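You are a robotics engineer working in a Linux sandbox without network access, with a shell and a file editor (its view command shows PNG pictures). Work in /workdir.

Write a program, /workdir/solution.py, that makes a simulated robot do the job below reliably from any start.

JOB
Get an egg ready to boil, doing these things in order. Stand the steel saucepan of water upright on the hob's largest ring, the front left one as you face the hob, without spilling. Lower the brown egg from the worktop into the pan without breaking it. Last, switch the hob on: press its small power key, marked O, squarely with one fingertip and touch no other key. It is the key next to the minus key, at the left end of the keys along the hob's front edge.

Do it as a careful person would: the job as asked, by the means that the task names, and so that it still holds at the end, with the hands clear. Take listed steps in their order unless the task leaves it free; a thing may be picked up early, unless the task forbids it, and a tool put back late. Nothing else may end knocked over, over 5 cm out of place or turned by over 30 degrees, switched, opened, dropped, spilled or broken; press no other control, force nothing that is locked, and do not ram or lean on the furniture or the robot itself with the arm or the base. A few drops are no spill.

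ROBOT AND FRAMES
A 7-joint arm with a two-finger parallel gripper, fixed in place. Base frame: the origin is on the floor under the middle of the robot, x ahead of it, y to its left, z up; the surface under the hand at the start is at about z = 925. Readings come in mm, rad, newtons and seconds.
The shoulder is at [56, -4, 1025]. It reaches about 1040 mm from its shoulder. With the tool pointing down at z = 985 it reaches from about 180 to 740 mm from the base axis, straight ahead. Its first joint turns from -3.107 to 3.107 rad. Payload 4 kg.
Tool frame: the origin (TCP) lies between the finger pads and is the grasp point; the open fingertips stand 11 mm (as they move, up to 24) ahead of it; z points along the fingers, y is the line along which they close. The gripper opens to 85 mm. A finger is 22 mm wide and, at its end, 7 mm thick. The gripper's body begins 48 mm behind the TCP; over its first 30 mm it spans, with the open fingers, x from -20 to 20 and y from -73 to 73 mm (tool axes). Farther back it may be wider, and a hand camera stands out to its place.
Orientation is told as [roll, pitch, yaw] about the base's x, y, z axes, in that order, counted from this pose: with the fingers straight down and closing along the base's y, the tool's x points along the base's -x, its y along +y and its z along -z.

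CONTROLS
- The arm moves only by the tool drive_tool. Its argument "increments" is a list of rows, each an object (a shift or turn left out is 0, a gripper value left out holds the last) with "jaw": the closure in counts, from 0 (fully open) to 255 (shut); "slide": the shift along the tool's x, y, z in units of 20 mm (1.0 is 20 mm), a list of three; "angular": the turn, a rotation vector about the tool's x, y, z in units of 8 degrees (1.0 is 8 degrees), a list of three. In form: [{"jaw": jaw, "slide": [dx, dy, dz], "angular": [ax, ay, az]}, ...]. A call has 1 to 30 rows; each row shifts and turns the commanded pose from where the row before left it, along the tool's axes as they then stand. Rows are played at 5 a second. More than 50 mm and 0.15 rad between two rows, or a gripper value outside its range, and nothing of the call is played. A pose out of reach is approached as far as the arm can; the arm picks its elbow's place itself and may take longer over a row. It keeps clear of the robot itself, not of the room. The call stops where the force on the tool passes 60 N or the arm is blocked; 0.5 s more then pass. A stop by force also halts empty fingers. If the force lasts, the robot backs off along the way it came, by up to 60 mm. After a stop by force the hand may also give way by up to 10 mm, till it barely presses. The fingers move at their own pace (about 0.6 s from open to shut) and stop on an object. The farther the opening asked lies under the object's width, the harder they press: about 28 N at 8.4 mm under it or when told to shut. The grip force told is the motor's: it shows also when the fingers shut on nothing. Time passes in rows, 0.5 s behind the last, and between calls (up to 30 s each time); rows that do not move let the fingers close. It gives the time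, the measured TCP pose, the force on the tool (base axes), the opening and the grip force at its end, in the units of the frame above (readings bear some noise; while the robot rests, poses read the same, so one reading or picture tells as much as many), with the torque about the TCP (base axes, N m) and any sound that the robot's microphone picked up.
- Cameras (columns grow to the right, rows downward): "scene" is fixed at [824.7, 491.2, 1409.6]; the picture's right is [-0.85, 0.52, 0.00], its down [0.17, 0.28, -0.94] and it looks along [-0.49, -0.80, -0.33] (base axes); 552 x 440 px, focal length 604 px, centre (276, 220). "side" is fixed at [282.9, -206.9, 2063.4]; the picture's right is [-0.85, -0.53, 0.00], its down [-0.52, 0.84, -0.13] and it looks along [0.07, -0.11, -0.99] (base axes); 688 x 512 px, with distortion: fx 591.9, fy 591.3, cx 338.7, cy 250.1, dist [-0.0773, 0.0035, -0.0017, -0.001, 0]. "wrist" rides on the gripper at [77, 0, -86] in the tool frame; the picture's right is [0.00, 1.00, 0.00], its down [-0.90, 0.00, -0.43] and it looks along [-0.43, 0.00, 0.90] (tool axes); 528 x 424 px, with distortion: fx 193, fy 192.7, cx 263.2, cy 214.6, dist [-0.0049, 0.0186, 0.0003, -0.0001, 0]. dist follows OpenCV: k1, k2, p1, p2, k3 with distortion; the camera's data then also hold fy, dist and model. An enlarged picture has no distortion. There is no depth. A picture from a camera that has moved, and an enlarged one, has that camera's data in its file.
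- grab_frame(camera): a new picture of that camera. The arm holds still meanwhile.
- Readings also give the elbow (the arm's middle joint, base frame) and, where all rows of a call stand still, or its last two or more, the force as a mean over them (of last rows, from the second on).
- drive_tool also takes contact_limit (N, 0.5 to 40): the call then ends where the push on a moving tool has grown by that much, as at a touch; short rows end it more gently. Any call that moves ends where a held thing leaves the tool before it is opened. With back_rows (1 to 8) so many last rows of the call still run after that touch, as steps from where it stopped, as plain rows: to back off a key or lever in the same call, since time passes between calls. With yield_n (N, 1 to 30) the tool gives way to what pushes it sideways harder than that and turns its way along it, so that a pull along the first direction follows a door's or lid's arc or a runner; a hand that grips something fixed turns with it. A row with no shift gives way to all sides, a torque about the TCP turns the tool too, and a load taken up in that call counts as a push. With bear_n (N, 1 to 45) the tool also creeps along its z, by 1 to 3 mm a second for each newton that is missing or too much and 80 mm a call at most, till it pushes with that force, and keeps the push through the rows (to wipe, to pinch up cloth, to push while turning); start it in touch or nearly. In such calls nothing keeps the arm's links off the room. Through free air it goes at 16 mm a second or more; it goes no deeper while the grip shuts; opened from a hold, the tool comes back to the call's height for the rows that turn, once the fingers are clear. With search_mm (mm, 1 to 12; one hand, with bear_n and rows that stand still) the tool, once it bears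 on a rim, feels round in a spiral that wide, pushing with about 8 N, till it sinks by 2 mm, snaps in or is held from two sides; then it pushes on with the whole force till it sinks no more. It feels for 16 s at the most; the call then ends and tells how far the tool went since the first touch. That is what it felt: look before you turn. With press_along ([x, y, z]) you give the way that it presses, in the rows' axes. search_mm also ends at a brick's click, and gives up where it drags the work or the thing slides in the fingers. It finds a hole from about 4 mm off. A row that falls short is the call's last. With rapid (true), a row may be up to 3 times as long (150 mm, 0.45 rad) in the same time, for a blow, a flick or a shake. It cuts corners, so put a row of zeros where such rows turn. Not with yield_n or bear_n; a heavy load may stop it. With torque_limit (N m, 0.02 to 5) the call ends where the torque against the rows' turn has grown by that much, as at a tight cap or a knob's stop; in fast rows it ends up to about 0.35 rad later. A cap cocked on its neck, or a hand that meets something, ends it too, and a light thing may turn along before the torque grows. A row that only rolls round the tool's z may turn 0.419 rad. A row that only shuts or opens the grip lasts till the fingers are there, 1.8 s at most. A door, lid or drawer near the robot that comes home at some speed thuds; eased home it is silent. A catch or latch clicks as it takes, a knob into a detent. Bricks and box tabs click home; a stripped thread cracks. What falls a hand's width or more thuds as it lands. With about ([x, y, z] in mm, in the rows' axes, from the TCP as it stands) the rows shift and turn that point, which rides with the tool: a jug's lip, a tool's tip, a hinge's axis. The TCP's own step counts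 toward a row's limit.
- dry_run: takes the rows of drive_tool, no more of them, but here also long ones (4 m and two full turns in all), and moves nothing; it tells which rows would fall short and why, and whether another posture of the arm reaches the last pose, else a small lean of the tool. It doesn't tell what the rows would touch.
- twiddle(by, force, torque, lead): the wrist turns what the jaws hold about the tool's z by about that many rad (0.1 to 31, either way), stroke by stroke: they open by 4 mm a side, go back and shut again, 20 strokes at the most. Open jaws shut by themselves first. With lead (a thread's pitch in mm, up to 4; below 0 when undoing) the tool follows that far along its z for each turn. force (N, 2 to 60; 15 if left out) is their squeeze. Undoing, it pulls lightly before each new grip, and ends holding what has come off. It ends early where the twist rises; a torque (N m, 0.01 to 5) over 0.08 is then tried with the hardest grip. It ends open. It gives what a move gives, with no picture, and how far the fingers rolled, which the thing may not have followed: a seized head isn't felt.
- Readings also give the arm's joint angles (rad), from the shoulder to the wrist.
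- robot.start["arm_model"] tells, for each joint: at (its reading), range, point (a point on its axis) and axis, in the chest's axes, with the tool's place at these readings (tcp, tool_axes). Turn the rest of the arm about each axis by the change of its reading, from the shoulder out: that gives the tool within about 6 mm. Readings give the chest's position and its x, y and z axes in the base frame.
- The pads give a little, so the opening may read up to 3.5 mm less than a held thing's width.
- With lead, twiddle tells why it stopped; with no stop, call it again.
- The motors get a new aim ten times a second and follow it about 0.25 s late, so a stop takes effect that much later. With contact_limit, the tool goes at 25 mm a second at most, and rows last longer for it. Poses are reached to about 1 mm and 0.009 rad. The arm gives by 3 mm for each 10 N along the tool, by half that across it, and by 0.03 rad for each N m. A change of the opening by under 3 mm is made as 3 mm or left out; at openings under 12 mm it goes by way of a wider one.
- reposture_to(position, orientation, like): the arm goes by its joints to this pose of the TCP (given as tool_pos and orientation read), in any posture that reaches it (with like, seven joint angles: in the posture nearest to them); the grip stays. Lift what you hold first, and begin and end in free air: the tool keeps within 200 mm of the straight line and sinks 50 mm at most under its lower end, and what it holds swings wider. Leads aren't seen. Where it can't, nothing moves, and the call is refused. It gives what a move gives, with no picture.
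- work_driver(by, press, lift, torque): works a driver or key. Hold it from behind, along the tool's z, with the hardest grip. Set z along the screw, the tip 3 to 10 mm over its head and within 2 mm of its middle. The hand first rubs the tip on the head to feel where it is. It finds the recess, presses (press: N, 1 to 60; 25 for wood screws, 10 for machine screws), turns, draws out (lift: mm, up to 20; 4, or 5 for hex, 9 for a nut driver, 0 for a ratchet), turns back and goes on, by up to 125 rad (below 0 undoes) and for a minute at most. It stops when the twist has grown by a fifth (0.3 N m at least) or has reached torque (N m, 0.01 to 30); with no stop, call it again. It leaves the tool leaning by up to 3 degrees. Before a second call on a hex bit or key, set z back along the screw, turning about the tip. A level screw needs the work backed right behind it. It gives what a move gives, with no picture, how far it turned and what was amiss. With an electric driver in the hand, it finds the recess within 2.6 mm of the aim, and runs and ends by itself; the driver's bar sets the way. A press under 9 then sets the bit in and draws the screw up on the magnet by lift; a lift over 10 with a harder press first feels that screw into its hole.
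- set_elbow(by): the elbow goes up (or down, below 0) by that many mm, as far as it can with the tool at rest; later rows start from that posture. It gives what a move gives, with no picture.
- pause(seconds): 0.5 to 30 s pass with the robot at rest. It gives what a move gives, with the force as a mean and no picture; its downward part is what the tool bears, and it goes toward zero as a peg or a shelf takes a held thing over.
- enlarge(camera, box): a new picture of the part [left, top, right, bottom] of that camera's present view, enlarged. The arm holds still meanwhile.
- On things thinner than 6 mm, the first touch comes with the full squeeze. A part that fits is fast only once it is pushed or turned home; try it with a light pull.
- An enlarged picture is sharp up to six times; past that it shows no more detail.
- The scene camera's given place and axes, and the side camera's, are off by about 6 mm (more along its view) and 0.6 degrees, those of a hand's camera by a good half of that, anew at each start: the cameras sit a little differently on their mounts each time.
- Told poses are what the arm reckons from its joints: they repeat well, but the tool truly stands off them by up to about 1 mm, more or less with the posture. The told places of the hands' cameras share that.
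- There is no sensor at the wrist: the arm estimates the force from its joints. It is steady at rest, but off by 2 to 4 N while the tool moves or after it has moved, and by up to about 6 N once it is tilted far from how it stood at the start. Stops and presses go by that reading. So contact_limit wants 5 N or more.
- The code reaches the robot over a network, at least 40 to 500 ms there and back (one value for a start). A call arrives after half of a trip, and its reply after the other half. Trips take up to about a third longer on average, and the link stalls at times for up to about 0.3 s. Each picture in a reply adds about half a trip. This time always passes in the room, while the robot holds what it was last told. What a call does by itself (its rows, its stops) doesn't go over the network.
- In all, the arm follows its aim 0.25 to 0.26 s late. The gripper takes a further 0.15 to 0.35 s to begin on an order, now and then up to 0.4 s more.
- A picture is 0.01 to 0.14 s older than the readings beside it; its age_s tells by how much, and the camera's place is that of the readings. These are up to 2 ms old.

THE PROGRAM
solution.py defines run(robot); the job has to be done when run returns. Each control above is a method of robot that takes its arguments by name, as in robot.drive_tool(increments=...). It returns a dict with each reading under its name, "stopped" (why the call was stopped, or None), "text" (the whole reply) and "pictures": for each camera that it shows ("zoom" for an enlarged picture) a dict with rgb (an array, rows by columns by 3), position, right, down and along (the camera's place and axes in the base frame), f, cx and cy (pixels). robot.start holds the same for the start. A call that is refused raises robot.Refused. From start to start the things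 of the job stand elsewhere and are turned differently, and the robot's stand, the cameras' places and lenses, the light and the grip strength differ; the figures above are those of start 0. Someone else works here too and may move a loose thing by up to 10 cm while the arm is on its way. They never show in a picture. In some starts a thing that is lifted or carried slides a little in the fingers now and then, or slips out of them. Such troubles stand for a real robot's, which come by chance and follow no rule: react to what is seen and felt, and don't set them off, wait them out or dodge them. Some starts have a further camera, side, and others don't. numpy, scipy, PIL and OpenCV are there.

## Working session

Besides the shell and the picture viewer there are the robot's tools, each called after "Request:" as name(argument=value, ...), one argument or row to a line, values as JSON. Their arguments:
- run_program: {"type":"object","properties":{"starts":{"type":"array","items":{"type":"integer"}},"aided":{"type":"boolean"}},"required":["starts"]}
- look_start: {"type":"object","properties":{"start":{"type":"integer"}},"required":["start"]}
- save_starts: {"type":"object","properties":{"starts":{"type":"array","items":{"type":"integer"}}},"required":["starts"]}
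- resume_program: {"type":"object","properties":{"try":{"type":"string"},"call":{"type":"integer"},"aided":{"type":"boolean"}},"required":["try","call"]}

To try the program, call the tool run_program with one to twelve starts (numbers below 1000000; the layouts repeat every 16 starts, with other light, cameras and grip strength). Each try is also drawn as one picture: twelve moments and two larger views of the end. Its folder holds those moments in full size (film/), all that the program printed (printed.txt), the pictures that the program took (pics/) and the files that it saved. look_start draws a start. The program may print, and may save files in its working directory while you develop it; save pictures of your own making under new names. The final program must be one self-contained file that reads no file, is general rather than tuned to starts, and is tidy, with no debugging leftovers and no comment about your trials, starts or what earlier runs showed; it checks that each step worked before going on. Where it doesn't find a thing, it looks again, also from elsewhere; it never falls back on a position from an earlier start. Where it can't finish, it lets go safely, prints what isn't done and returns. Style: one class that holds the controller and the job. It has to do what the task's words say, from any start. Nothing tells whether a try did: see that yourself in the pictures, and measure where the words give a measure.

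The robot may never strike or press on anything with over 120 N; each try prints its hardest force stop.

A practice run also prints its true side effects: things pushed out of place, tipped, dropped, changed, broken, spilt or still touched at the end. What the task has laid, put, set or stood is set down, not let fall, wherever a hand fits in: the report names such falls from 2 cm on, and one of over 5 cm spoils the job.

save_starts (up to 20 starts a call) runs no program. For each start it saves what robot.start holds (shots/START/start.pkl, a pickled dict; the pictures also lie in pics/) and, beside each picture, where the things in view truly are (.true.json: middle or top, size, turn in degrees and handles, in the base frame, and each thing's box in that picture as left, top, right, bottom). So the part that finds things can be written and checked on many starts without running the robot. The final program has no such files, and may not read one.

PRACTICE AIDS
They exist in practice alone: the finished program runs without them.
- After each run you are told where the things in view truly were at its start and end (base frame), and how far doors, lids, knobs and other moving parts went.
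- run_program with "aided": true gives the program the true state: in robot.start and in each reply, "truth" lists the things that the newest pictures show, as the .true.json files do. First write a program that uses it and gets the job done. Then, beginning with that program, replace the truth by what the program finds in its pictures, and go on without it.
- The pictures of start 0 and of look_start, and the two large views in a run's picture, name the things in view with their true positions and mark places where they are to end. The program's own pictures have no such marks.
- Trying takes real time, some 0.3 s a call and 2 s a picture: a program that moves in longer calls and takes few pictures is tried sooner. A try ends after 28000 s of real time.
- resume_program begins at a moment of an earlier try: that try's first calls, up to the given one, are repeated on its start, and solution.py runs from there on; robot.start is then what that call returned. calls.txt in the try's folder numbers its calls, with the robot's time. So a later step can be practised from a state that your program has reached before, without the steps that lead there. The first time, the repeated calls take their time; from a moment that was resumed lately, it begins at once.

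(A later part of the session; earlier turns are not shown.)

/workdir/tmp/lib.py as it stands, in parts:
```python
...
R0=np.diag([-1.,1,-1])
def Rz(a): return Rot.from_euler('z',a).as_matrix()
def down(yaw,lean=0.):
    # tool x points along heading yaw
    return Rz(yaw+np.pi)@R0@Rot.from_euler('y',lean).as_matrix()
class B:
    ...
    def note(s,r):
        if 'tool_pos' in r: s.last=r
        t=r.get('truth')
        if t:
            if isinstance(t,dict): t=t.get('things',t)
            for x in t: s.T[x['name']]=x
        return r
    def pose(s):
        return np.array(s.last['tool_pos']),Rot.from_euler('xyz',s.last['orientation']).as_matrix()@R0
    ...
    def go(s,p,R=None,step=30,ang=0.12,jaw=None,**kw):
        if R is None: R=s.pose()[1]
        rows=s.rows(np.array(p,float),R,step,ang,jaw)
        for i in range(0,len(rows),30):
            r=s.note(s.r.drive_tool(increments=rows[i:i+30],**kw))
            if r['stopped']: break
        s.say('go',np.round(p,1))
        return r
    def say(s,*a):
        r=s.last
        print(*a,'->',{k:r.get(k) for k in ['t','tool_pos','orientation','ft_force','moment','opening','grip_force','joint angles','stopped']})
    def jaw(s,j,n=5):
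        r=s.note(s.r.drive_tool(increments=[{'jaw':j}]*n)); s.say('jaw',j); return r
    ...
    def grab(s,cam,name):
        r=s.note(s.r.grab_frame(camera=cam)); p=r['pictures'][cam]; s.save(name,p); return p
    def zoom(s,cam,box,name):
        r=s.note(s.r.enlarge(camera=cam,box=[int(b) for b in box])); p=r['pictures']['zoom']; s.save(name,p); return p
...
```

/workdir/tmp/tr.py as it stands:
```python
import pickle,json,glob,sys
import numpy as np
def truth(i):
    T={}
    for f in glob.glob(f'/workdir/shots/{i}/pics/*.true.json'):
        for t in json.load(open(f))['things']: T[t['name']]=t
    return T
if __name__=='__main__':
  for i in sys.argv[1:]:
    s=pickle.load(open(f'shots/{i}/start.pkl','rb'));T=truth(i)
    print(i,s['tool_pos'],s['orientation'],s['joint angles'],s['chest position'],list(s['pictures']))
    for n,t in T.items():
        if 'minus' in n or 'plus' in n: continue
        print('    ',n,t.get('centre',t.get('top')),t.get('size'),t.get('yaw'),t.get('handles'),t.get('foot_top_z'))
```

View /workdir/tmp/a.png

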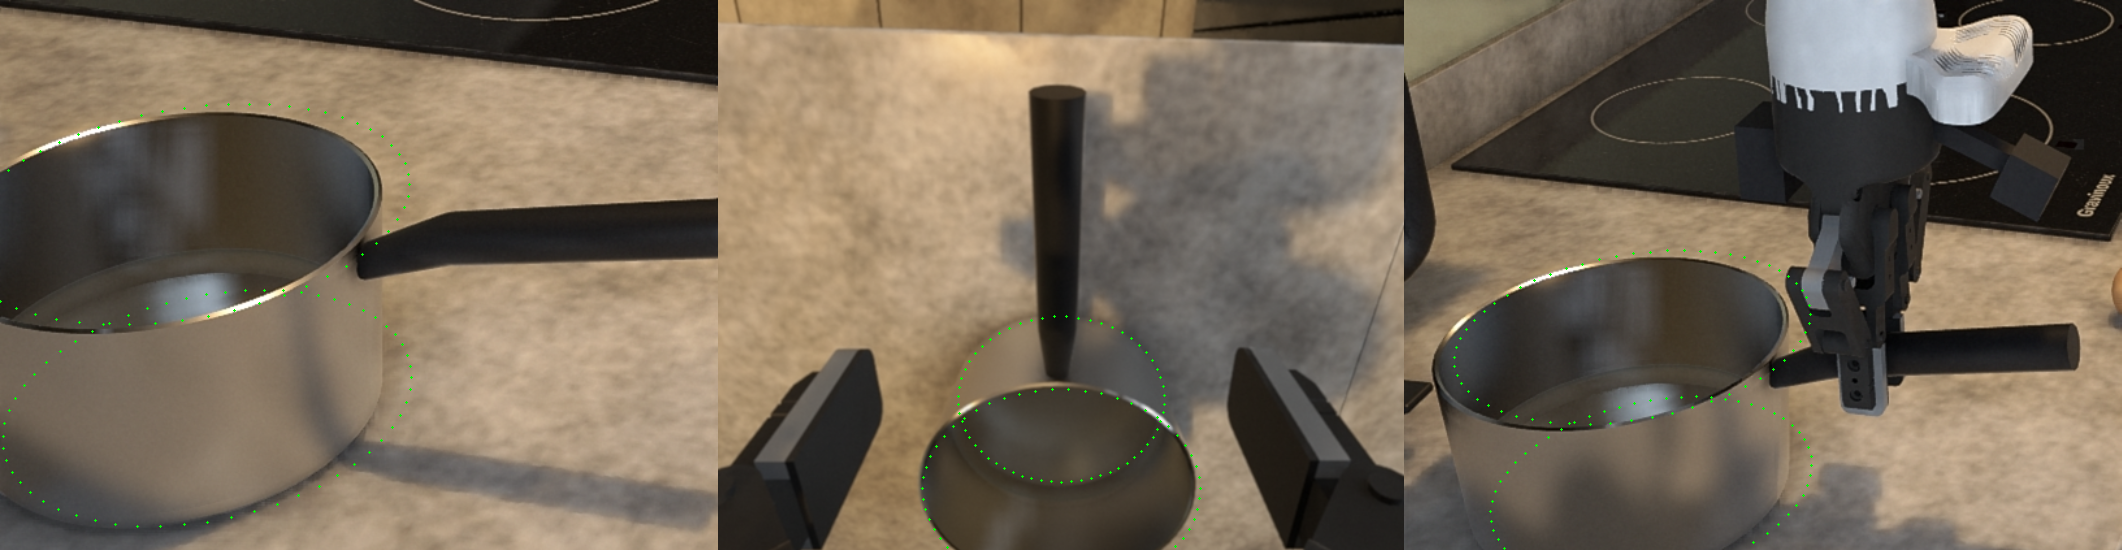

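View /workdir/runs/004_start10/film.png

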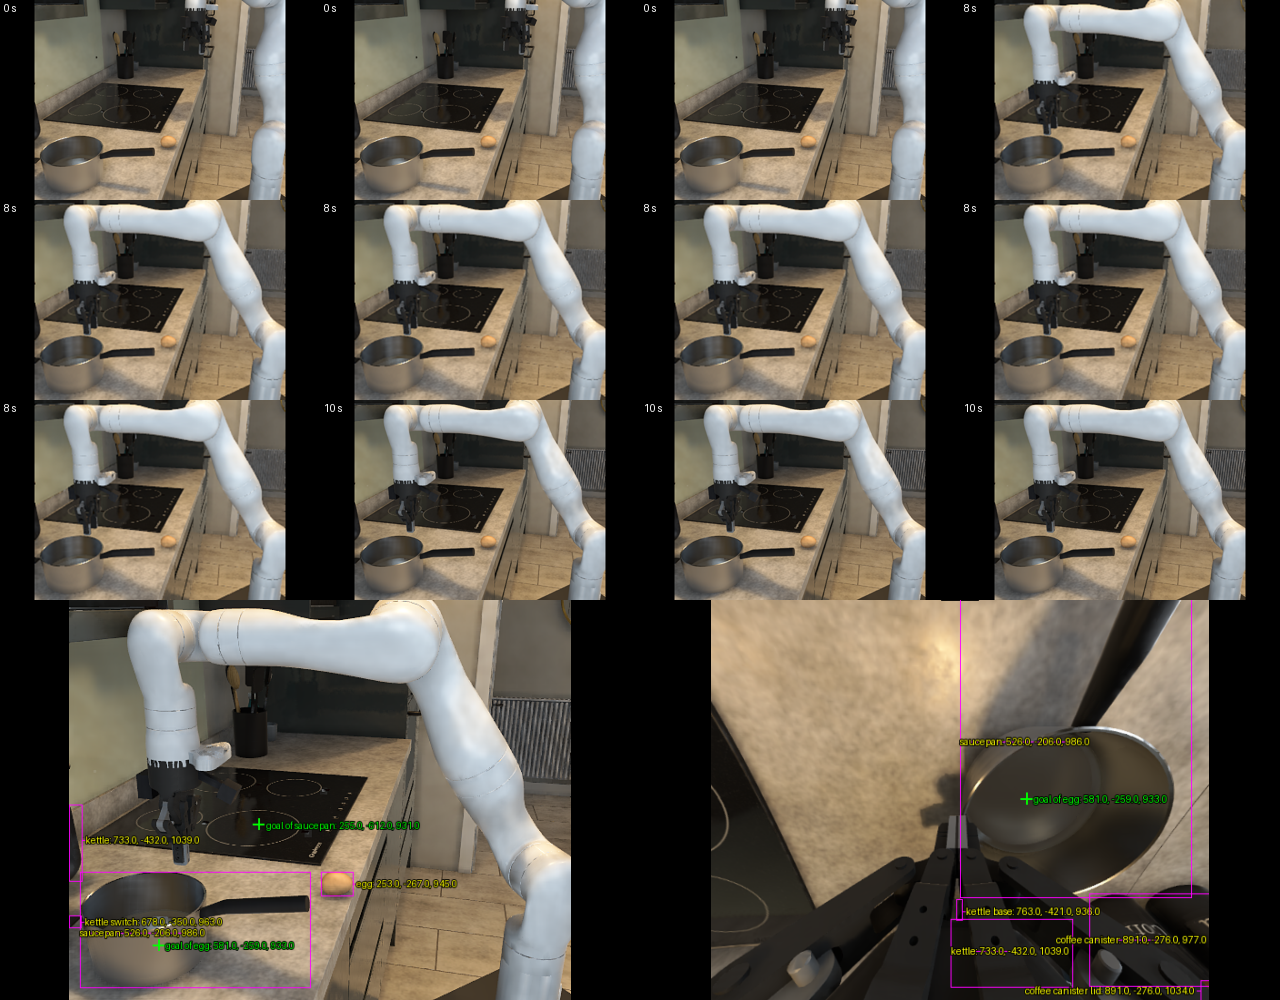

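```bash
cd /workdir; cat >> tmp/lib.py <<'E'
def ray(c,uv):
    uv=np.asarray(uv,float).reshape(-1,1,2)
    K=np.array([[c['f'],0,c['cx']],[0,c.get('fy',c['f']),c['cy']],[0,0,1]])
    n=cv2.undistortPoints(uv,K,np.array(c.get('dist',np.zeros(5)),float)).reshape(-1,2)
    d=n[:,:1]*c['right']+n[:,1:]*c['down']+c['along']
    return d/np.linalg.norm(d,axis=1)[:,None]
def like(p,heading):
    az=np.arctan2(p[1],p[0]-58)
    return [float(az),0.4,0.,1.1,0.,1.7,float((heading-az+np.pi)%(2*np.pi)-np.pi)]
def repost(b,p,heading):
    o=Rot.from_matrix(down(heading)@R0).as_euler('xyz')
    r=b.note(b.r.reposture_to(position=list(map(float,p)),orientation=list(map(float,o)),like=like(p,heading))); b.say('repost',p); return r
E
cat > tmp/o2.py <<'E'
import sys; sys.path.insert(0,'/workdir/tmp')
from lib import *
from tr import truth
U=np.array([[-1,-1,0],[1,-1,0],[0,0,2**.5]])/2**.5
def tri(obs):
    A=np.zeros((3,3));bb=np.zeros(3);L=[]
    for i,cam,uv in obs:
        c=pickle.load(open(f'shots/{i}/start.pkl','rb'))['pictures'][cam];o=np.array(truth(i)['hob front left ring']['top'])*[1,1,0]
        h,w=c['rgb'].shape[:2]
        uv=(uv[0]%528*w/528,uv[1]%424*h/424)
        d=U@ray(c,uv)[0];p=U@(c['position']-o);M=np.eye(3)-np.outer(d,d);A+=M;bb+=M@p;L.append((M,p))
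    x=np.linalg.solve(A,bb);return x.round(),[round(np.linalg.norm(M@(x-p))) for M,p in L]
print('cab corner',tri([(0,'side',(229,54)),(1,'side',(640,139)),(2,'side',(1203,327)),(3,'side',(1778,339)),(13,'side',(664,707)),(6,'side',(1186,667)),(0,'scene',(135,33)),(2,'scene',(1161,38))]))
print('worktop inner corner',tri([(0,'side',(101,290)),(5,'side',(762,463)),(2,'side',(1425,383)),(8,'scene',(48,245))]))
print('hob FL',tri([(1,'side',(790,212)),(2,'side',(1286,209)),(3,'side',(1834,212)),(8,'scene',(261,315))]))
print('hob BR',tri([(13,'side',(551,512)),(6,'side',(1078,467)),(8,'side',(47,40))]))
print('hob FR',tri([(13,'side',(699,453)),(2,'side',(1179,23)),(3,'side',(1696,28))]))
for i in range(16):
    s=pickle.load(open(f'shots/{i}/start.pkl','rb'));o=np.array(truth(i)['hob front left ring']['top'])*[1,1,0]
    print(i,[(k,(U@(c['position']-o)).round().tolist()) for k,c in s['pictures'].items()])
E
python3 tmp/o2.py
cat > tmp/e2.py <<'E'
def run(robot):
    b=B(robot)
    T=b.T
    yaw=np.radians(T['saucepan']['yaw']); d=np.array([np.cos(yaw),np.sin(yaw),0])
    c=np.array(T['saucepan']['centre'])-76*d
    sc=robot.start['pictures']['scene']
    az=yaw+np.pi/2; e=np.array([np.cos(az),np.sin(az),0])
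    g=c+e*83.5
    hd=yaw+np.pi
    repost(b,b.pose()[0],hd)
    b.go([g[0],g[1],1100],down(hd),jaw=130)
    box=[0,180,300,420]
    for z in [1003,990]:
        g[2]=z
        b.go(g,down(hd),contact_limit=15)
        b.jaw(255)
        b.grab('wrist','w%d'%z)
        b.zoom('scene',box,'z%d_0'%z)
        for k in range(4):
            b.go(b.pose()[0]+[0,0,10],down(hd),step=4)
            b.zoom('scene',box,'z%d_%d'%(z,k+1))
            print(b.T['saucepan'])
        b.note(robot.pause(seconds=10)); b.say('pause')
        b.grab('wrist','w%d_up'%z);print(b.T['saucepan'])
        b.go(g,down(hd),step=4,contact_limit=20)
        b.jaw(130)
        b.go(g+[0,0,60],down(hd))
E
cat tmp/lib.py tmp/e2.py > solution.py
```

```text
cab corner (array([-281.,    7., 1371.]), [1, 4, 3, 6, 4, 4, 4, 2])
worktop inner corner (array([-708., -270.,  915.]), [3, 6, 4, 2])
hob FL (array([-144., -189.,  928.]), [6, 2, 4, 6])
hob BR (array([ 381.,  289., 1008.]), [7, 7, 8])
hob FR (array([ 473., -192.,  882.]), [5, 4, 8])
0 [('scene', [-1183.0, -427.0, 1410.0]), ('wrist', [-138.0, -345.0, 1325.0]), ('side', [-306.0, -316.0, 2063.0])]
1 [('scene', [-908.0, -627.0, 1372.0]), ('wrist', [29.0, -466.0, 1325.0]), ('side', [-400.0, -339.0, 1953.0])]
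2 [('scene', [-953.0, -566.0, 1426.0]), ('wrist', [90.0, -474.0, 1326.0]), ('side', [-283.0, -195.0, 2000.0])]
3 [('scene', [630.0, -370.0, 1365.0]), ('wrist', [-273.0, -342.0, 1326.0]), ('side', [-271.0, -116.0, 2011.0])]
4 [('scene', [-1191.0, -309.0, 1261.0]), ('wrist', [-240.0, -391.0, 1326.0]), ('side', [-496.0, -232.0, 2023.0])]
5 [('scene', [-856.0, -763.0, 1454.0]), ('wrist', [108.0, -443.0, 1326.0]), ('side', [69.0, -225.0, 1971.0])]
6 [('scene', [-1111.0, -343.0, 1246.0]), ('wrist', [-227.0, -341.0, 1326.0]), ('side', [-442.0, -147.0, 1992.0])]
7 [('scene', [-1103.0, -377.0, 1383.0]), ('wrist', [-452.0, -438.0, 1326.0]), ('side', [-76.0, -392.0, 1996.0])]
8 [('scene', [398.0, -767.0, 1366.0]), ('wrist', [-198.0, -340.0, 1326.0]), ('side', [-441.0, -144.0, 2006.0])]
9 [('scene', [618.0, -448.0, 1366.0]), ('wrist', [-229.0, -341.0, 1325.0]), ('side', [-48.0, -200.0, 1993.0])]
10 [('scene', [-1087.0, -413.0, 1406.0]), ('wrist', [7.0, -352.0, 1326.0]), ('side', [-596.0, -223.0, 1962.0])]
11 [('scene', [488.0, -713.0, 1328.0]), ('wrist', [-226.0, -294.0, 1326.0]), ('side', [-52.0, -129.0, 2006.0])]
12 [('scene', [433.0, -782.0, 1363.0]), ('wrist', [-363.0, -330.0, 1347.0]), ('side', [-75.0, -465.0, 1961.0])]
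13 [('scene', [-1115.0, -54.0, 1356.0]), ('wrist', [-395.0, -433.0, 1326.0]), ('side', [-343.0, -204.0, 2025.0])]
14 [('scene', [-1112.0, -103.0, 1347.0]), ('wrist', [-395.0, -482.0, 1326.0]), ('side', [18.0, -131.0, 1978.0])]
15 [('scene', [614.0, -175.0, 1330.0]), ('wrist', [-181.0, -292.0, 1326.0]), ('side', [-18.0, -249.0, 2008.0])]
```

Request:
run_program(
  starts=[10],
  aided=true,
)

```text
start 10: the program ran to its end; ended at 66 s after 36 calls; force stops 0; side effects: none; picture: runs/005_start10/film.png
truly, at the start (base frame, mm): saucepan middle [526.0, -206.0, 986.0], turned 137.0 degrees; hob front left ring top [255.0, -612.0, 931.0], turned -135.0 degrees; egg middle [253.0, -267.0, 945.0], turned 151.0 degrees; hob power key middle [123.0, -505.0, 931.0], slid to -0.0 (shut 0.0, open 2.0); hob minus key middle [95.0, -533.0, 931.0], slid to -0.0 (shut 0.0, open 2.0); hob plus key middle [67.0, -561.0, 931.0], slid to -0.0 (shut 0.0, open 2.0); hob one zone key middle [24.0, -604.0, 931.0], slid to -0.0 (shut 0.0, open 2.0); hob two zone key middle [-4.0, -632.0, 931.0], slid to -0.0 (shut 0.0, open 2.0); hob three zone key middle [-32.0, -660.0, 931.0], slid to -0.0 (shut 0.0, open 2.0)
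truly, at the end (base frame, mm): saucepan middle [524.0, -213.0, 986.0], turned 137.0 degrees; hob front left ring top [255.0, -612.0, 931.0], turned -135.0 degrees; egg middle [253.0, -267.0, 945.0], turned 151.0 degrees; hob power key middle [123.0, -505.0, 931.0], slid to -0.0 (shut 0.0, open 2.0); kettle switch middle [678.0, -350.0, 963.0], turned to 0.0 degrees (shut 0.0, open 14.0); kettle middle [733.0, -432.0, 1039.0], turned -160.0 degrees; kettle base middle [763.0, -421.0, 936.0], turned -160.0 degrees; coffee canister middle [891.0, -276.0, 977.0], turned -110.0 degrees
truly, parts that move: hob power key slides from 0 (shut) to 2 (open) mm: -0 at the start, -0 to -0 on the way, -0 at the end; hob minus key slides from 0 (shut) to 2 (open) mm: -0 at the start, -0 to -0 on the way, -0 at the end; hob plus key slides from 0 (shut) to 2 (open) mm: -0 at the start, -0 to -0 on the way, -0 at the end; hob one zone key slides from 0 (shut) to 2 (open) mm: -0 at the start, -0 to -0 on the way, -0 at the end; hob two zone key slides from 0 (shut) to 2 (open) mm: -0 at the start, -0 to -0 on the way, -0 at the end; hob three zone key slides from 0 (shut) to 2 (open) mm: -0 at the start, -0 to -0 on the way, -0 at the end; kettle switch turns from 0 (shut) to 14 (open) degrees: 0 at the start, 0 to 0 on the way, 0 at the end
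'tilt': 7, 'foot_top_z': [920.0, 1066.0], 'handles': [[454.0, -133.0, 1034.0]]}
go [ 524.8 -318.5 1016.7] -> {'t': 47.2, 'tool_pos': [525.7, -318.6, 1019.4], 'orientation': [-0.003, -0.004, 2.389], 'ft_force': [1.3, -0.9, -9.9], 'moment': [-0.48, 0.76, 0.15], 'opening': 5.2, 'grip_force': 40.2, 'joint angles': [-0.682, 0.651, -0.164, 1.028, 0.094, 1.471, -0.209], 'stopped': None}
{'name': 'saucepan', 'centre': [526.0, -207.0, 1008.0], 'size': [322.0, 170.0, 122.0], 'yaw': 136.0, 'tilt': 4, 'foot_top_z': [939.0, 1078.0], 'handles': [[455.0, -133.0, 1050.0]]}
go [ 525.7 -318.6 1029.4] -> {'t': 48.4, 'tool_pos': [525.8, -318.4, 1026.9], 'orientation': [-0.009, -0.005, 2.393], 'ft_force': [1.4, -1.0, -8.8], 'moment': [-0.65, 0.66, 0.24], 'opening': 5.2, 'grip_force': 40.1, 'joint angles': [-0.684, 0.649, -0.166, 1.007, 0.091, 1.494, -0.204], 'stopped': None}
{'name': 'saucepan', 'centre': [526.0, -207.0, 1017.0], 'size': [322.0, 170.0, 122.0], 'yaw': 136.0, 'tilt': 4, 'foot_top_z': [947.0, 1086.0], 'handles': [[455.0, -133.0, 1058.0]]}
pause -> {'t': 59.1, 'tool_pos': [525.6, -318.4, 1027.0], 'orientation': [-0.009, -0.005, 2.393], 'ft_force': [1.4, -0.9, -8.8], 'moment': [-0.64, 0.65, 0.24], 'opening': 5.2, 'grip_force': 40.2, 'joint angles': [-0.684, 0.649, -0.166, 1.007, 0.091, 1.494, -0.204], 'stopped': None}
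{'name': 'saucepan', 'centre': [526.0, -207.0, 1017.0], 'size': [322.0, 170.0, 122.0], 'yaw': 136.0, 'tilt': 4, 'foot_top_z': [947.0, 1086.0], 'handles': [[455.0, -133.0, 1058.0]]}
go [ 524.6 -318.9  990. ] -> {'t': 61.7, 'tool_pos': [524.3, -320.8, 995.7], 'orientation': [-0.03, 0.0, 2.391], 'ft_force': [-1.8, -3.1, -0.7], 'moment': [0.14, 0.18, 0.26], 'opening': 5.2, 'grip_force': 40.1, 'joint angles': [-0.705, 0.658, -0.168, 1.094, 0.075, 1.393, -0.192], 'stopped': None}
jaw 130 -> {'t': 64.6, 'tool_pos': [524.3, -320.8, 995.4], 'orientation': [-0.044, -0.007, 2.395], 'ft_force': [-0.1, -0.8, 1.4], 'moment': [0.11, 0.22, 0.15], 'opening': 42.0, 'grip_force': 0.1, 'joint angles': [-0.716, 0.661, -0.173, 1.089, 0.063, 1.398, -0.178], 'stopped': None}
go [ 524.6 -318.9 1050. ] -> {'t': 65.8, 'tool_pos': [518.6, -314.8, 1030.6], 'orientation': [0.04, -0.009, 2.381], 'ft_force': [1.2, 0.0, 0.0], 'moment': [0.07, 0.37, 0.24], 'opening': 42.0, 'grip_force': 0.1, 'joint angles': [-0.648, 0.637, -0.134, 1.016, 0.117, 1.511, -0.23], 'stopped': 'stopped in row 2: the arm was blocked (forearm on something outside); the commanded pose is now the measured one'}
```

```bash
cd /workdir/runs/005_start10; cat printed.txt | cut -c1-400
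```

```text
repost [  79.3 -367.5 1238.5] -> {'t': 7.4, 'tool_pos': [78.7, -367.6, 1238.2], 'orientation': [0.002, 0.002, 2.392], 'ft_force': [1.7, -0.1, 1.3], 'moment': [0.16, 0.41, 0.08], 'opening': 85.2, 'grip_force': 0.0, 'joint angles': [-1.454, 0.171, 0.093, 1.049, -0.017, 1.922, 0.791], 'stopped': None}
go [ 524.6 -318.9 1100. ] -> {'t': 11.3, 'tool_pos': [499.1, -323.2, 1109.4], 'orientation': [0.003, 0.0, 2.387], 'ft_force': [0.0, 0.1, 0.6], 'moment': [0.02, -0.01, 0.01], 'opening': 42.0, 'grip_force': 0.1, 'joint angles': [-0.716, 0.6, -0.19, 0.833, 0.11, 1.716, -0.18], 'stopped': 'stopped in row 16: the arm was blocked (forearm on something outside); the commanded pose is now the measured one
go [ 524.6 -318.9 1003. ] -> {'t': 13.2, 'tool_pos': [505.6, -321.7, 1086.9], 'orientation': [0.0, 0.014, 2.388], 'ft_force': [0.4, -1.3, 2.4], 'moment': [0.04, 0.19, 0.2], 'opening': 42.0, 'grip_force': 0.0, 'joint angles': [-0.712, 0.595, -0.188, 0.915, 0.108, 1.628, -0.192], 'stopped': 'stopped in row 2: the arm was blocked (forearm on something outside); the commanded pose is now the measured 
jaw 255 -> {'t': 15.4, 'tool_pos': [504.9, -320.8, 1085.9], 'orientation': [0.002, 0.009, 2.388], 'ft_force': [0.6, -1.2, 2.1], 'moment': [0.19, 0.15, 0.09], 'opening': 0.0, 'grip_force': 30.4, 'joint angles': [-0.71, 0.597, -0.188, 0.916, 0.108, 1.628, -0.192], 'stopped': None}
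go [ 504.9 -320.8 1095.9] -> {'t': 16.5, 'tool_pos': [505.6, -321.1, 1087.6], 'orientation': [0.001, 0.013, 2.387], 'ft_force': [0.9, -1.0, 1.4], 'moment': [0.2, 0.16, 0.19], 'opening': 0.0, 'grip_force': 30.5, 'joint angles': [-0.71, 0.595, -0.188, 0.913, 0.11, 1.63, -0.192], 'stopped': 'stopped in row 2: the arm was blocked (forearm on something outside); the commanded pose is now the measured o
{'name': 'saucepan', 'centre': [526.0, -206.0, 986.0], 'size': [322.0, 170.0, 122.0], 'yaw': 137.0, 'tilt': 0, 'foot_top_z': [925.0, 1047.0], 'handles': [[452.0, -136.0, 1029.0]]}
go [ 505.6 -321.1 1097.6] -> {'t': 17.7, 'tool_pos': [501.8, -318.6, 1087.8], 'orientation': [0.004, -0.003, 2.387], 'ft_force': [0.9, -1.8, 1.2], 'moment': [0.34, 0.1, 0.03], 'opening': 0.0, 'grip_force': 30.8, 'joint angles': [-0.709, 0.595, -0.187, 0.911, 0.108, 1.648, -0.192], 'stopped': 'stopped in row 3: the arm was blocked (forearm on something outside); the commanded pose is now the measur
{'name': 'saucepan', 'centre': [526.0, -206.0, 986.0], 'size': [322.0, 170.0, 122.0], 'yaw': 137.0, 'tilt': 0, 'foot_top_z': [925.0, 1047.0], 'handles': [[452.0, -136.0, 1029.0]]}
go [ 501.8 -318.6 1097.8] -> {'t': 18.8, 'tool_pos': [501.7, -318.0, 1089.9], 'orientation': [0.004, -0.005, 2.389], 'ft_force': [0.7, -0.5, 0.6], 'moment': [0.02, 0.1, 0.23], 'opening': 0.0, 'grip_force': 30.2, 'joint angles': [-0.709, 0.597, -0.187, 0.902, 0.108, 1.656, -0.19], 'stopped': 'stopped in row 3: the arm was blocked; the commanded pose is now the measured one'}
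{'name': 'saucepan', 'centre': [526.0, -206.0, 986.0], 'size': [322.0, 170.0, 122.0], 'yaw': 137.0, 'tilt': 0, 'foot_top_z': [925.0, 1047.0], 'handles': [[452.0, -136.0, 1029.0]]}
go [ 501.7 -318.  1099.9] -> {'t': 20.0, 'tool_pos': [501.6, -317.8, 1097.6], 'orientation': [0.003, -0.009, 2.389], 'ft_force': [0.7, -0.2, 1.1], 'moment': [0.01, 0.25, 0.09], 'opening': 0.0, 'grip_force': 30.9, 'joint angles': [-0.705, 0.6, -0.185, 0.869, 0.106, 1.689, -0.188], 'stopped': None}
{'name': 'saucepan', 'centre': [526.0, -206.0, 986.0], 'size': [322.0, 170.0, 122.0], 'yaw': 137.0, 'tilt': 0, 'foot_top_z': [925.0, 1047.0], 'handles': [[452.0, -136.0, 1029.0]]}
pause -> {'t': 30.7, 'tool_pos': [501.5, -317.8, 1097.6], 'orientation': [0.003, -0.009, 2.389], 'ft_force': [0.7, -0.2, 1.1], 'moment': [0.02, 0.26, 0.1], 'opening': 0.0, 'grip_force': 30.1, 'joint angles': [-0.705, 0.6, -0.185, 0.869, 0.106, 1.689, -0.188], 'stopped': None}
{'name': 'saucepan', 'centre': [526.0, -206.0, 986.0], 'size': [322.0, 170.0, 122.0], 'yaw': 137.0, 'tilt': 0, 'foot_top_z': [925.0, 1047.0], 'handles': [[452.0, -136.0, 1029.0]]}
go [ 524.6 -318.9 1003. ] -> {'t': 33.1, 'tool_pos': [495.3, -306.8, 1086.1], 'orientation': [-0.005, -0.003, 2.389], 'ft_force': [0.3, -0.7, 1.6], 'moment': [0.15, 0.26, -0.01], 'opening': 0.0, 'grip_force': 31.0, 'joint angles': [-0.71, 0.559, -0.188, 0.981, 0.094, 1.613, -0.199], 'stopped': 'stopped in row 6: the arm was blocked; the commanded pose is now the measured one'}
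jaw 130 -> {'t': 35.1, 'tool_pos': [495.4, -306.8, 1086.2], 'orientation': [-0.005, -0.003, 2.389], 'ft_force': [0.3, -0.8, 1.5], 'moment': [0.15, 0.27, -0.01], 'opening': 41.6, 'grip_force': 0.0, 'joint angles': [-0.71, 0.559, -0.188, 0.979, 0.094, 1.614, -0.199], 'stopped': None}
go [ 524.6 -318.9 1063. ] -> {'t': 37.0, 'tool_pos': [500.3, -304.9, 1075.2], 'orientation': [-0.005, -0.002, 2.386], 'ft_force': [0.8, 0.2, 2.0], 'moment': [0.03, 0.22, 0.09], 'opening': 41.6, 'grip_force': 0.1, 'joint angles': [-0.702, 0.564, -0.185, 1.005, 0.094, 1.58, -0.211], 'stopped': 'stopped in row 2: the arm was blocked (forearm on something outside); the commanded pose is now the measur
go [ 524.6 -318.9  990. ] -> {'t': 41.1, 'tool_pos': [525.0, -319.0, 989.9], 'orientation': [0.005, 0.0, 2.394], 'ft_force': [0.3, -1.5, 2.3], 'moment': [0.21, 0.05, 0.21], 'opening': 41.6, 'grip_force': 0.0, 'joint angles': [-0.684, 0.663, -0.166, 1.103, 0.108, 1.386, -0.215], 'stopped': None}
jaw 255 -> {'t': 43.3, 'tool_pos': [525.7, -317.0, 991.3], 'orientation': [-0.035, 0.002, 2.391], 'ft_force': [1.2, 0.6, 3.2], 'moment': [1.08, -0.43, 0.2], 'opening': 5.6, 'grip_force': 40.2, 'joint angles': [-0.709, 0.654, -0.182, 1.115, 0.077, 1.372, -0.201], 'stopped': None}
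go [ 525.7 -317.  1001.3] -> {'t': 44.6, 'tool_pos': [525.3, -317.7, 999.4], 'orientation': [0.012, 0.005, 2.389], 'ft_force': [1.5, 1.0, -0.1], 'moment': [0.69, -0.57, -0.04], 'opening': 5.2, 'grip_force': 40.3, 'joint angles': [-0.674, 0.653, -0.162, 1.089, 0.112, 1.403, -0.225], 'stopped': None}
{'name': 'saucepan', 'centre': [526.0, -207.0, 990.0], 'size': [322.0, 170.0, 122.0], 'yaw': 136.0, 'tilt': 4, 'foot_top_z': [922.0, 1058.0], 'handles': [[454.0, -134.0, 1032.0]]}
go [ 525.3 -317.7 1009.4] -> {'t': 46.0, 'tool_pos': [524.8, -318.5, 1006.7], 'orientation': [0.038, -0.002, 2.393], 'ft_force': [-0.6, 0.0, -7.4], 'moment': [-0.36, 0.29, 0.14], 'opening': 5.2, 'grip_force': 39.9, 'joint angles': [-0.654, 0.658, -0.15, 1.056, 0.131, 1.445, -0.232], 'stopped': None}
{'name': 'saucepan', 'centre': [525.0, -208.0, 993.0], 'size': [322.0, 170.0, 122.0], 'yaw': 136.0, 'tilt': 7, 'foot_top_z': [920.0, 1066.0], 'handles': [[454.0, -133.0, 1034.0]]}
go [ 524.8 -318.5 1016.7] -> {'t': 47.2, 'tool_pos': [525.7, -318.6, 1019.4], 'orientation': [-0.003, -0.004, 2.389], 'ft_force': [1.3, -0.9, -9.9], 'moment': [-0.48, 0.76, 0.15], 'opening': 5.2, 'grip_force': 40.2, 'joint angles': [-0.682, 0.651, -0.164, 1.028, 0.094, 1.471, -0.209], 'stopped': None}
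{'name': 'saucepan', 'centre': [526.0, -207.0, 1008.0], 'size': [322.0, 170.0, 122.0], 'yaw': 136.0, 'tilt': 4, 'foot_top_z': [939.0, 1078.0], 'handles': [[455.0, -133.0, 1050.0]]}
go [ 525.7 -318.6 1029.4] -> {'t': 48.4, 'tool_pos': [525.8, -318.4, 1026.9], 'orientation': [-0.009, -0.005, 2.393], 'ft_force': [1.4, -1.0, -8.8], 'moment': [-0.65, 0.66, 0.24], 'opening': 5.2, 'grip_force': 40.1, 'joint angles': [-0.684, 0.649, -0.166, 1.007, 0.091, 1.494, -0.204], 'stopped': None}
{'name': 'saucepan', 'centre': [526.0, -207.0, 1017.0], 'size': [322.0, 170.0, 122.0], 'yaw': 136.0, 'tilt': 4, 'foot_top_z': [947.0, 1086.0], 'handles': [[455.0, -133.0, 1058.0]]}
pause -> {'t': 59.1, 'tool_pos': [525.6, -318.4, 1027.0], 'orientation': [-0.009, -0.005, 2.393], 'ft_force': [1.4, -0.9, -8.8], 'moment': [-0.64, 0.65, 0.24], 'opening': 5.2, 'grip_force': 40.2, 'joint angles': [-0.684, 0.649, -0.166, 1.007, 0.091, 1.494, -0.204], 'stopped': None}
{'name': 'saucepan', 'centre': [526.0, -207.0, 1017.0], 'size': [322.0, 170.0, 122.0], 'yaw': 136.0, 'tilt': 4, 'foot_top_z': [947.0, 1086.0], 'handles': [[455.0, -133.0, 1058.0]]}
go [ 524.6 -318.9  990. ] -> {'t': 61.7, 'tool_pos': [524.3, -320.8, 995.7], 'orientation': [-0.03, 0.0, 2.391], 'ft_force': [-1.8, -3.1, -0.7], 'moment': [0.14, 0.18, 0.26], 'opening': 5.2, 'grip_force': 40.1, 'joint angles': [-0.705, 0.658, -0.168, 1.094, 0.075, 1.393, -0.192], 'stopped': None}
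jaw 130 -> {'t': 64.6, 'tool_pos': [524.3, -320.8, 995.4], 'orientation': [-0.044, -0.007, 2.395], 'ft_force': [-0.1, -0.8, 1.4], 'moment': [0.11, 0.22, 0.15], 'opening': 42.0, 'grip_force': 0.1, 'joint angles': [-0.716, 0.661, -0.173, 1.089, 0.063, 1.398, -0.178], 'stopped': None}
go [ 524.6 -318.9 1050. ] -> {'t': 65.8, 'tool_pos': [518.6, -314.8, 1030.6], 'orientation': [0.04, -0.009, 2.381], 'ft_force': [1.2, 0.0, 0.0], 'moment': [0.07, 0.37, 0.24], 'opening': 42.0, 'grip_force': 0.1, 'joint angles': [-0.648, 0.637, -0.134, 1.016, 0.117, 1.511, -0.23], 'stopped': 'stopped in row 2: the arm was blocked (forearm on something outside); the commanded pose is now the measured
```

View /workdir/runs/005_start10/film.png

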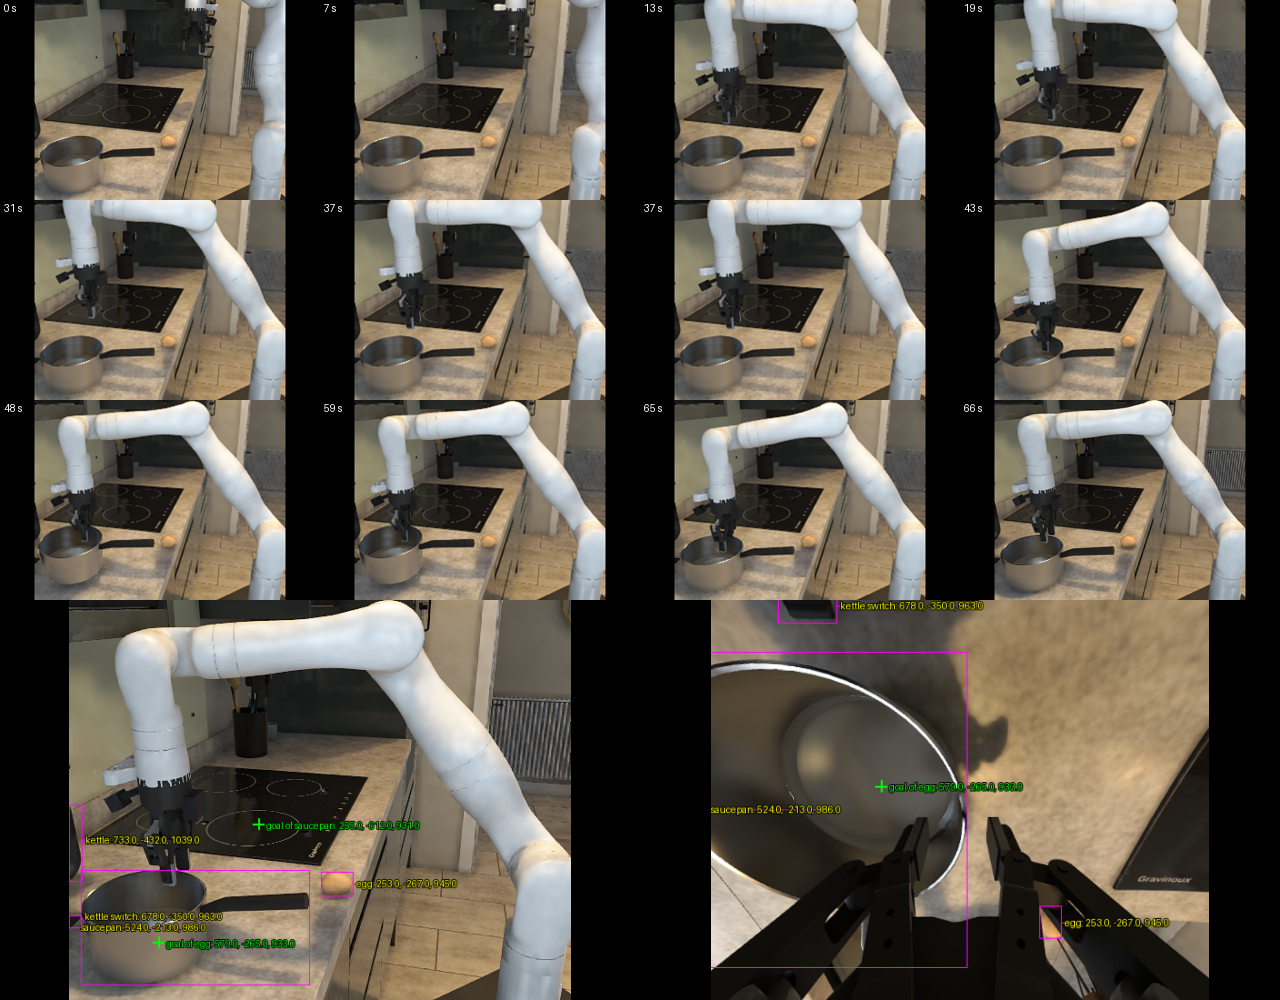

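```bash
cd /workdir; cat > tmp/e3.py <<'E'
def run(robot):
    b=B(robot)
    b.say=lambda *a: print(*a,'|',' '.join(l for l in b.last['text'].split('\n') if not l.startswith(('chest','elbow','joints allow'))))
    T=b.T
    o=np.array(T['hob front left ring']['top'])*[1,1,0]; U=Rz(np.radians(-135)); K=lambda *p:o+U@np.array(p,float)
    hv=np.radians(-45)
    repost(b,b.pose()[0],hv)
    b.go(K(60,-170,1150),down(hv,np.radians(25)))
    b.grab('wrist','h1'); b.zoom('wrist',[0,0,264,212],'h1a'); b.zoom('wrist',[264,0,528,212],'h1b');b.zoom('wrist',[132,100,396,312],'h1c')
    b.go(K(60,-240,1030),down(hv))
    b.grab('wrist','h2'); b.zoom('wrist',[200,50,376,191],'h2a')
    key=np.array(T['hob power key']['centre'])
    # one finger on key; closing along v
    R=down(hv+np.pi/2)
    p=key+U@np.array([0,-46,0]);p[2]=970
    b.go(p+[0,0,40],R); b.go(p,R)
    b.grab('wrist','k0');b.zoom('wrist',[100,170,430,380],'k0a')
    p[2]=952;b.go(p,R)
    p[2]=935
    b.go(p,R,step=0.7,contact_limit=6)
    b.grab('wrist','k1');print(b.T['hob power key'])
    b.note(robot.pause(seconds=0.5));b.say('pause')
    b.go(b.pose()[0]+[0,0,40],R)
    b.go(K(60,-240,1030),down(hv))
    b.grab('wrist','h3'); b.zoom('wrist',[200,50,376,191],'h3a')
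    b.go(K(60,-170,1150),down(hv,np.radians(25)))
    b.grab('wrist','h4')
    e=np.array(T['egg']['centre']);hd=np.radians(T['egg']['yaw'])
    if np.cos(hd-hv)<0: hd+=np.pi
    b.go(e+[0,0,100],down(hd),jaw=60)
    b.grab('wrist','e0')
    b.go(e+[0,0,10],down(hd))
    b.grab('wrist','e1')
    for j in [110,120,128,136,146]:
        b.jaw(j,3)
    b.grab('wrist','e2')
    b.go(e+[0,0,30],down(hd),step=5)
    b.grab('wrist','e3');print(b.T['egg'])
    b.go(e+[0,0,0],down(hd),step=1,contact_limit=5)
    b.jaw(100,3)
    b.go(e+[0,0,100],down(hd))
E
cat tmp/lib.py tmp/e3.py > solution.py
```

```text
(no output)
```

Request:
run_program(
  starts=[0],
  aided=true,
)

```text
start 0: the program ran to its end; ended at 56 s after 38 calls; force stops 0; side effects: none; picture: runs/006_start0/film.png
truly, at the start (base frame, mm): saucepan middle [629.0, -240.0, 986.0], turned 40.0 degrees; hob front left ring top [290.0, -647.0, 931.0], turned -135.0 degrees; egg middle [396.0, -236.0, 945.0], turned 176.0 degrees; hob power key middle [158.0, -540.0, 931.0], slid to -0.0 (shut 0.0, open 2.0); hob minus key middle [130.0, -568.0, 931.0], slid to -0.0 (shut 0.0, open 2.0); hob plus key middle [102.0, -597.0, 931.0], slid to -0.0 (shut 0.0, open 2.0)
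truly, at the end (base frame, mm): saucepan middle [629.0, -240.0, 986.0], turned 40.0 degrees; hob front left ring top [290.0, -647.0, 931.0], turned -135.0 degrees; egg middle [395.0, -236.0, 945.0], turned 176.0 degrees; hob power key middle [158.0, -540.0, 931.0], slid to -0.0 (shut 0.0, open 2.0); kettle switch middle [713.0, -385.0, 963.0], turned to 0.0 degrees (shut 0.0, open 14.0); hob minus key middle [130.0, -568.0, 931.0], slid to -0.0 (shut 0.0, open 2.0); kettle middle [769.0, -468.0, 1039.0], turned -160.0 degrees
truly, parts that move: hob power key slides from 0 (shut) to 2 (open) mm: -0 at the start, -0 to 1.3 on the way, -0 at the end; hob minus key slides from 0 (shut) to 2 (open) mm: -0 at the start, -0 to -0 on the way, -0 at the end; hob plus key slides from 0 (shut) to 2 (open) mm: -0 at the start, -0 to -0 on the way, -0 at the end; hob one zone key slides from 0 (shut) to 2 (open) mm: -0 at the start, -0 to -0 on the way, -0 at the end; hob two zone key slides from 0 (shut) to 2 (open) mm: -0 at the start, -0 to -0 on the way, -0 at the end; hob three zone key slides from 0 (shut) to 2 (open) mm: -0 at the start, -0 to -0 on the way, -0 at the end; hob four zone key slides from 0 (shut) to 2 (open) mm: -0 at the start, -0 to -0 on the way, -0 at the end; cutlery drawer slides from 0 (shut) to 410 (open) mm: 0 at the start, 0 to 0 on the way, 0 at the end
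ening: 48.1 grip_force: 0.1 joint angles: [-0.864, 0.361, -0.328, 1.747, 0.126, 1.054, 0.426]
jaw 120 | t: 40.9 tool_pos: [396.3, -236.7, 955.2] orientation: [-0.005, 0.002, 3.074] ft_force: [-1.1, -0.1, -0.9] mean force: [-1.12, -0.08, -0.82] moment: [0.02, -0.15, 0.14] opening: 45.1 grip_force: 0.0 joint angles: [-0.864, 0.361, -0.328, 1.747, 0.126, 1.054, 0.426]
jaw 128 | t: 42.1 tool_pos: [396.4, -236.7, 955.2] orientation: [-0.005, 0.002, 3.074] ft_force: [-1.2, -0.1, -0.8] mean force: [-1.12, -0.08, -0.8] moment: [0.03, -0.17, 0.13] opening: 42.0 grip_force: 0.1 joint angles: [-0.864, 0.361, -0.328, 1.747, 0.126, 1.054, 0.426]
jaw 136 | t: 43.9 tool_pos: [396.3, -236.6, 955.3] orientation: [-0.005, 0.002, 3.074] ft_force: [-1.6, 0.3, -0.5] mean force: [-1.4, 0.02, -0.56] moment: [0.0, -0.22, 0.14] opening: 40.3 grip_force: 2.0 joint angles: [-0.864, 0.361, -0.328, 1.747, 0.126, 1.054, 0.426]
jaw 146 | t: 45.4 tool_pos: [396.3, -236.6, 955.4] orientation: [-0.005, 0.002, 3.074] ft_force: [-1.5, -0.2, -0.3] mean force: [-1.47, -0.07, -0.39] moment: [0.03, -0.21, 0.14] opening: 40.3 grip_force: 8.7 joint angles: [-0.864, 0.36, -0.328, 1.747, 0.126, 1.054, 0.426]
go [ 396. -236.  975.] | t: 47.1 tool_pos: [395.9, -235.9, 975.1] orientation: [0.004, -0.002, 3.074] ft_force: [-0.6, -0.9, -0.3] moment: [0.08, -0.3, 0.1] opening: 40.3 grip_force: 8.6 joint angles: [-0.859, 0.333, -0.328, 1.714, 0.122, 1.112, 0.426]
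{'name': 'egg', 'centre': [395.0, -236.0, 965.0], 'size': [55.0, 41.0, 41.0], 'yaw': 176.0, 'tilt': 0, 'foot_top_z': [944.0, 986.0]}
go [ 396. -236.  945.] | t: 52.6 tool_pos: [395.8, -235.6, 955.5] orientation: [0.004, -0.002, 3.074] ft_force: [-3.7, 0.0, 0.2] moment: [0.01, -0.49, 0.19] opening: 40.3 grip_force: 8.9 joint angles: [-0.852, 0.356, -0.321, 1.752, 0.131, 1.052, 0.417] stopped in row 23: the force on the tool changed by as much as was asked; the commanded pose now lies on the row's line, as far along as the tool got
jaw 100 | t: 54.2 tool_pos: [395.8, -235.6, 955.5] orientation: [0.004, -0.002, 3.074] ft_force: [-3.4, -0.1, 0.1] mean force: [-3.49, -0.13, 0.18] moment: [0.01, -0.48, 0.18] opening: 52.5 grip_force: 0.0 joint angles: [-0.852, 0.356, -0.321, 1.752, 0.131, 1.052, 0.417]
go [ 396. -236. 1045.] | t: 55.5 tool_pos: [395.4, -235.6, 1044.9] orientation: [-0.002, 0.007, 3.074] ft_force: [-2.4, -2.9, 0.2] moment: [0.48, -0.31, 0.05] opening: 52.5 grip_force: 0.1 joint angles: [-0.864, 0.269, -0.321, 1.564, 0.082, 1.316, 0.464]
```

```bash
cd /workdir/runs/006_start0; head -18 printed.txt | sed 's/joint angles: \[[^]]*\]//' | cut -c1-420; cat > /workdir/tmp/mont.py <<'E'
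import cv2,numpy as np,sys,os
d=sys.argv[1];cols=int(sys.argv[2]);names=sys.argv[3:]
W=min(690,2000//cols);H=int(W*424/528)
ims=[]
for n in names:
    im=cv2.resize(cv2.imread(os.path.join(d,n if n.endswith('.png') else n+'.png')),(W,H),interpolation=cv2.INTER_AREA);cv2.putText(im,n[-24:],(4,16),0,0.55,(0,255,255),1);ims.append(im)
while len(ims)%cols: ims.append(np.zeros_like(ims[0]))
cv2.imwrite('/workdir/tmp/a.png',np.vstack([np.hstack(ims[i:i+cols]) for i in range(0,len(ims),cols)]))
E
python3 /workdir/tmp/mont.py . 4 h1 h1c h2 h2a k0a k1 h3a h4 e0 e1 e2 e3
```

```text
repost [ 219.4 -305.4 1238.3] | t: 7.4 tool_pos: [219.4, -305.6, 1237.8] orientation: [0.003, 0.0, 2.356] ft_force: [-2.8, -1.6, 0.5] moment: [0.24, -0.37, 0.02] opening: 85.3 grip_force: 0.1 
go [ 127.4 -569.2 1150. ] | t: 10.2 tool_pos: [127.6, -568.9, 1149.3] orientation: [-0.005, 0.436, 2.354] ft_force: [-1.4, -1.0, -0.7] moment: [0.23, -0.25, 0.11] opening: 85.3 grip_force: 0.2 
go [  77.9 -519.7 1030. ] | t: 12.9 tool_pos: [77.8, -519.5, 1031.0] orientation: [0.0, 0.002, 2.358] ft_force: [-2.5, 0.2, -1.1] moment: [-0.1, -0.4, 0.02] opening: 85.3 grip_force: 0.0 
go [ 125.5 -507.5 1010. ] | t: 16.9 tool_pos: [125.3, -507.5, 1009.0] orientation: [-0.002, 0.002, -2.358] ft_force: [-2.9, -0.2, -0.7] moment: [0.02, -0.44, 0.09] opening: 85.3 grip_force: 0.1 
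go [ 125.5 -507.5  970. ] | t: 17.9 tool_pos: [125.2, -507.5, 970.2] orientation: [-0.002, -0.004, -2.36] ft_force: [-1.6, -1.1, -0.1] moment: [0.2, -0.16, 0.09] opening: 85.3 grip_force: 0.0 
go [ 125.5 -507.5  952. ] | t: 19.3 tool_pos: [125.6, -507.8, 952.3] orientation: [0.0, 0.002, -2.351] ft_force: [-1.4, 0.2, -0.1] moment: [0.07, -0.25, 0.12] opening: 85.3 grip_force: 0.1 
go [ 125.5 -507.5  935. ] | t: 24.1 tool_pos: [126.4, -508.4, 941.5] orientation: [0.007, 0.002, -2.351] ft_force: [-3.2, -0.4, 2.2] moment: [0.13, -0.51, 0.08] opening: 85.7 grip_force: 0.5  heard: click stopped in row 21: the force on the tool changed by as much as was asked; the commanded pose now lies on the row's line, as far along as the tool got
{'name': 'hob power key', 'centre': [158.0, -540.0, 930.0], 'handles': [[158.0, -540.0, 931.0]], 'moves': 'slides', 'axis': [0.0, 0.0, -1.0], 'now': 1.2, 'shut_open': [0.0, 2.0]}
pause | t: 25.5 tool_pos: [125.8, -507.8, 941.6] orientation: [0.009, 0.002, -2.351] ft_force: [-1.4, -1.0, 3.5] mean force: [-2.28, -0.74, 3.31] moment: [0.05, -0.45, 0.08] opening: 85.3 grip_force: 0.1 
go [ 125.8 -507.8  981.6] | t: 26.6 tool_pos: [126.4, -507.7, 981.5] orientation: [-0.005, 0.0, -2.358] ft_force: [-1.0, -1.7, -1.0] moment: [0.23, -0.24, 0.06] opening: 85.3 grip_force: 0.0 
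go [  77.9 -519.7 1030. ] | t: 30.1 tool_pos: [77.6, -519.6, 1030.6] orientation: [0.001, 0.002, 2.354] ft_force: [-1.1, -1.6, -0.5] moment: [0.26, -0.08, 0.02] opening: 85.3 grip_force: 0.2 
go [ 127.4 -569.2 1150. ] | t: 32.2 tool_pos: [127.9, -570.1, 1149.4] orientation: [-0.003, 0.429, 2.351] ft_force: [-3.5, -0.4, -2.7] moment: [-0.01, -0.64, 0.25] opening: 85.3 grip_force: 0.0 
go [ 396. -236. 1045.] | t: 36.2 tool_pos: [394.3, -234.6, 1043.6] orientation: [0.005, -0.002, 3.075] ft_force: [-1.7, -0.8, -1.0] moment: [0.07, -0.18, 0.06] opening: 65.1 grip_force: 0.2 
go [ 396. -236.  955.] | t: 37.7 tool_pos: [395.8, -236.2, 955.4] orientation: [0.004, -0.002, 3.075] ft_force: [-2.6, -1.6, -1.6] moment: [0.26, -0.4, 0.15] opening: 65.1 grip_force: 0.0 
jaw 110 | t: 39.6 tool_pos: [396.3, -236.6, 955.2] orientation: [-0.005, 0.002, 3.074] ft_force: [-1.2, -0.2, -0.8] mean force: [-1.12, -0.11, -0.83] moment: [0.04, -0.16, 0.13] opening: 48.1 grip_force: 0.1 
jaw 120 | t: 40.9 tool_pos: [396.3, -236.7, 955.2] orientation: [-0.005, 0.002, 3.074] ft_force: [-1.1, -0.1, -0.9] mean force: [-1.12, -0.08, -0.82] moment: [0.02, -0.15, 0.14] opening: 45.1 grip_force: 0.0 
jaw 128 | t: 42.1 tool_pos: [396.4, -236.7, 955.2] orientation: [-0.005, 0.002, 3.074] ft_force: [-1.2, -0.1, -0.8] mean force: [-1.12, -0.08, -0.8] moment: [0.03, -0.17, 0.13] opening: 42.0 grip_force: 0.1 
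jaw 136 | t: 43.9 tool_pos: [396.3, -236.6, 955.3] orientation: [-0.005, 0.002, 3.074] ft_force: [-1.6, 0.3, -0.5] mean force: [-1.4, 0.02, -0.56] moment: [0.0, -0.22, 0.14] opening: 40.3 grip_force: 2.0 
```

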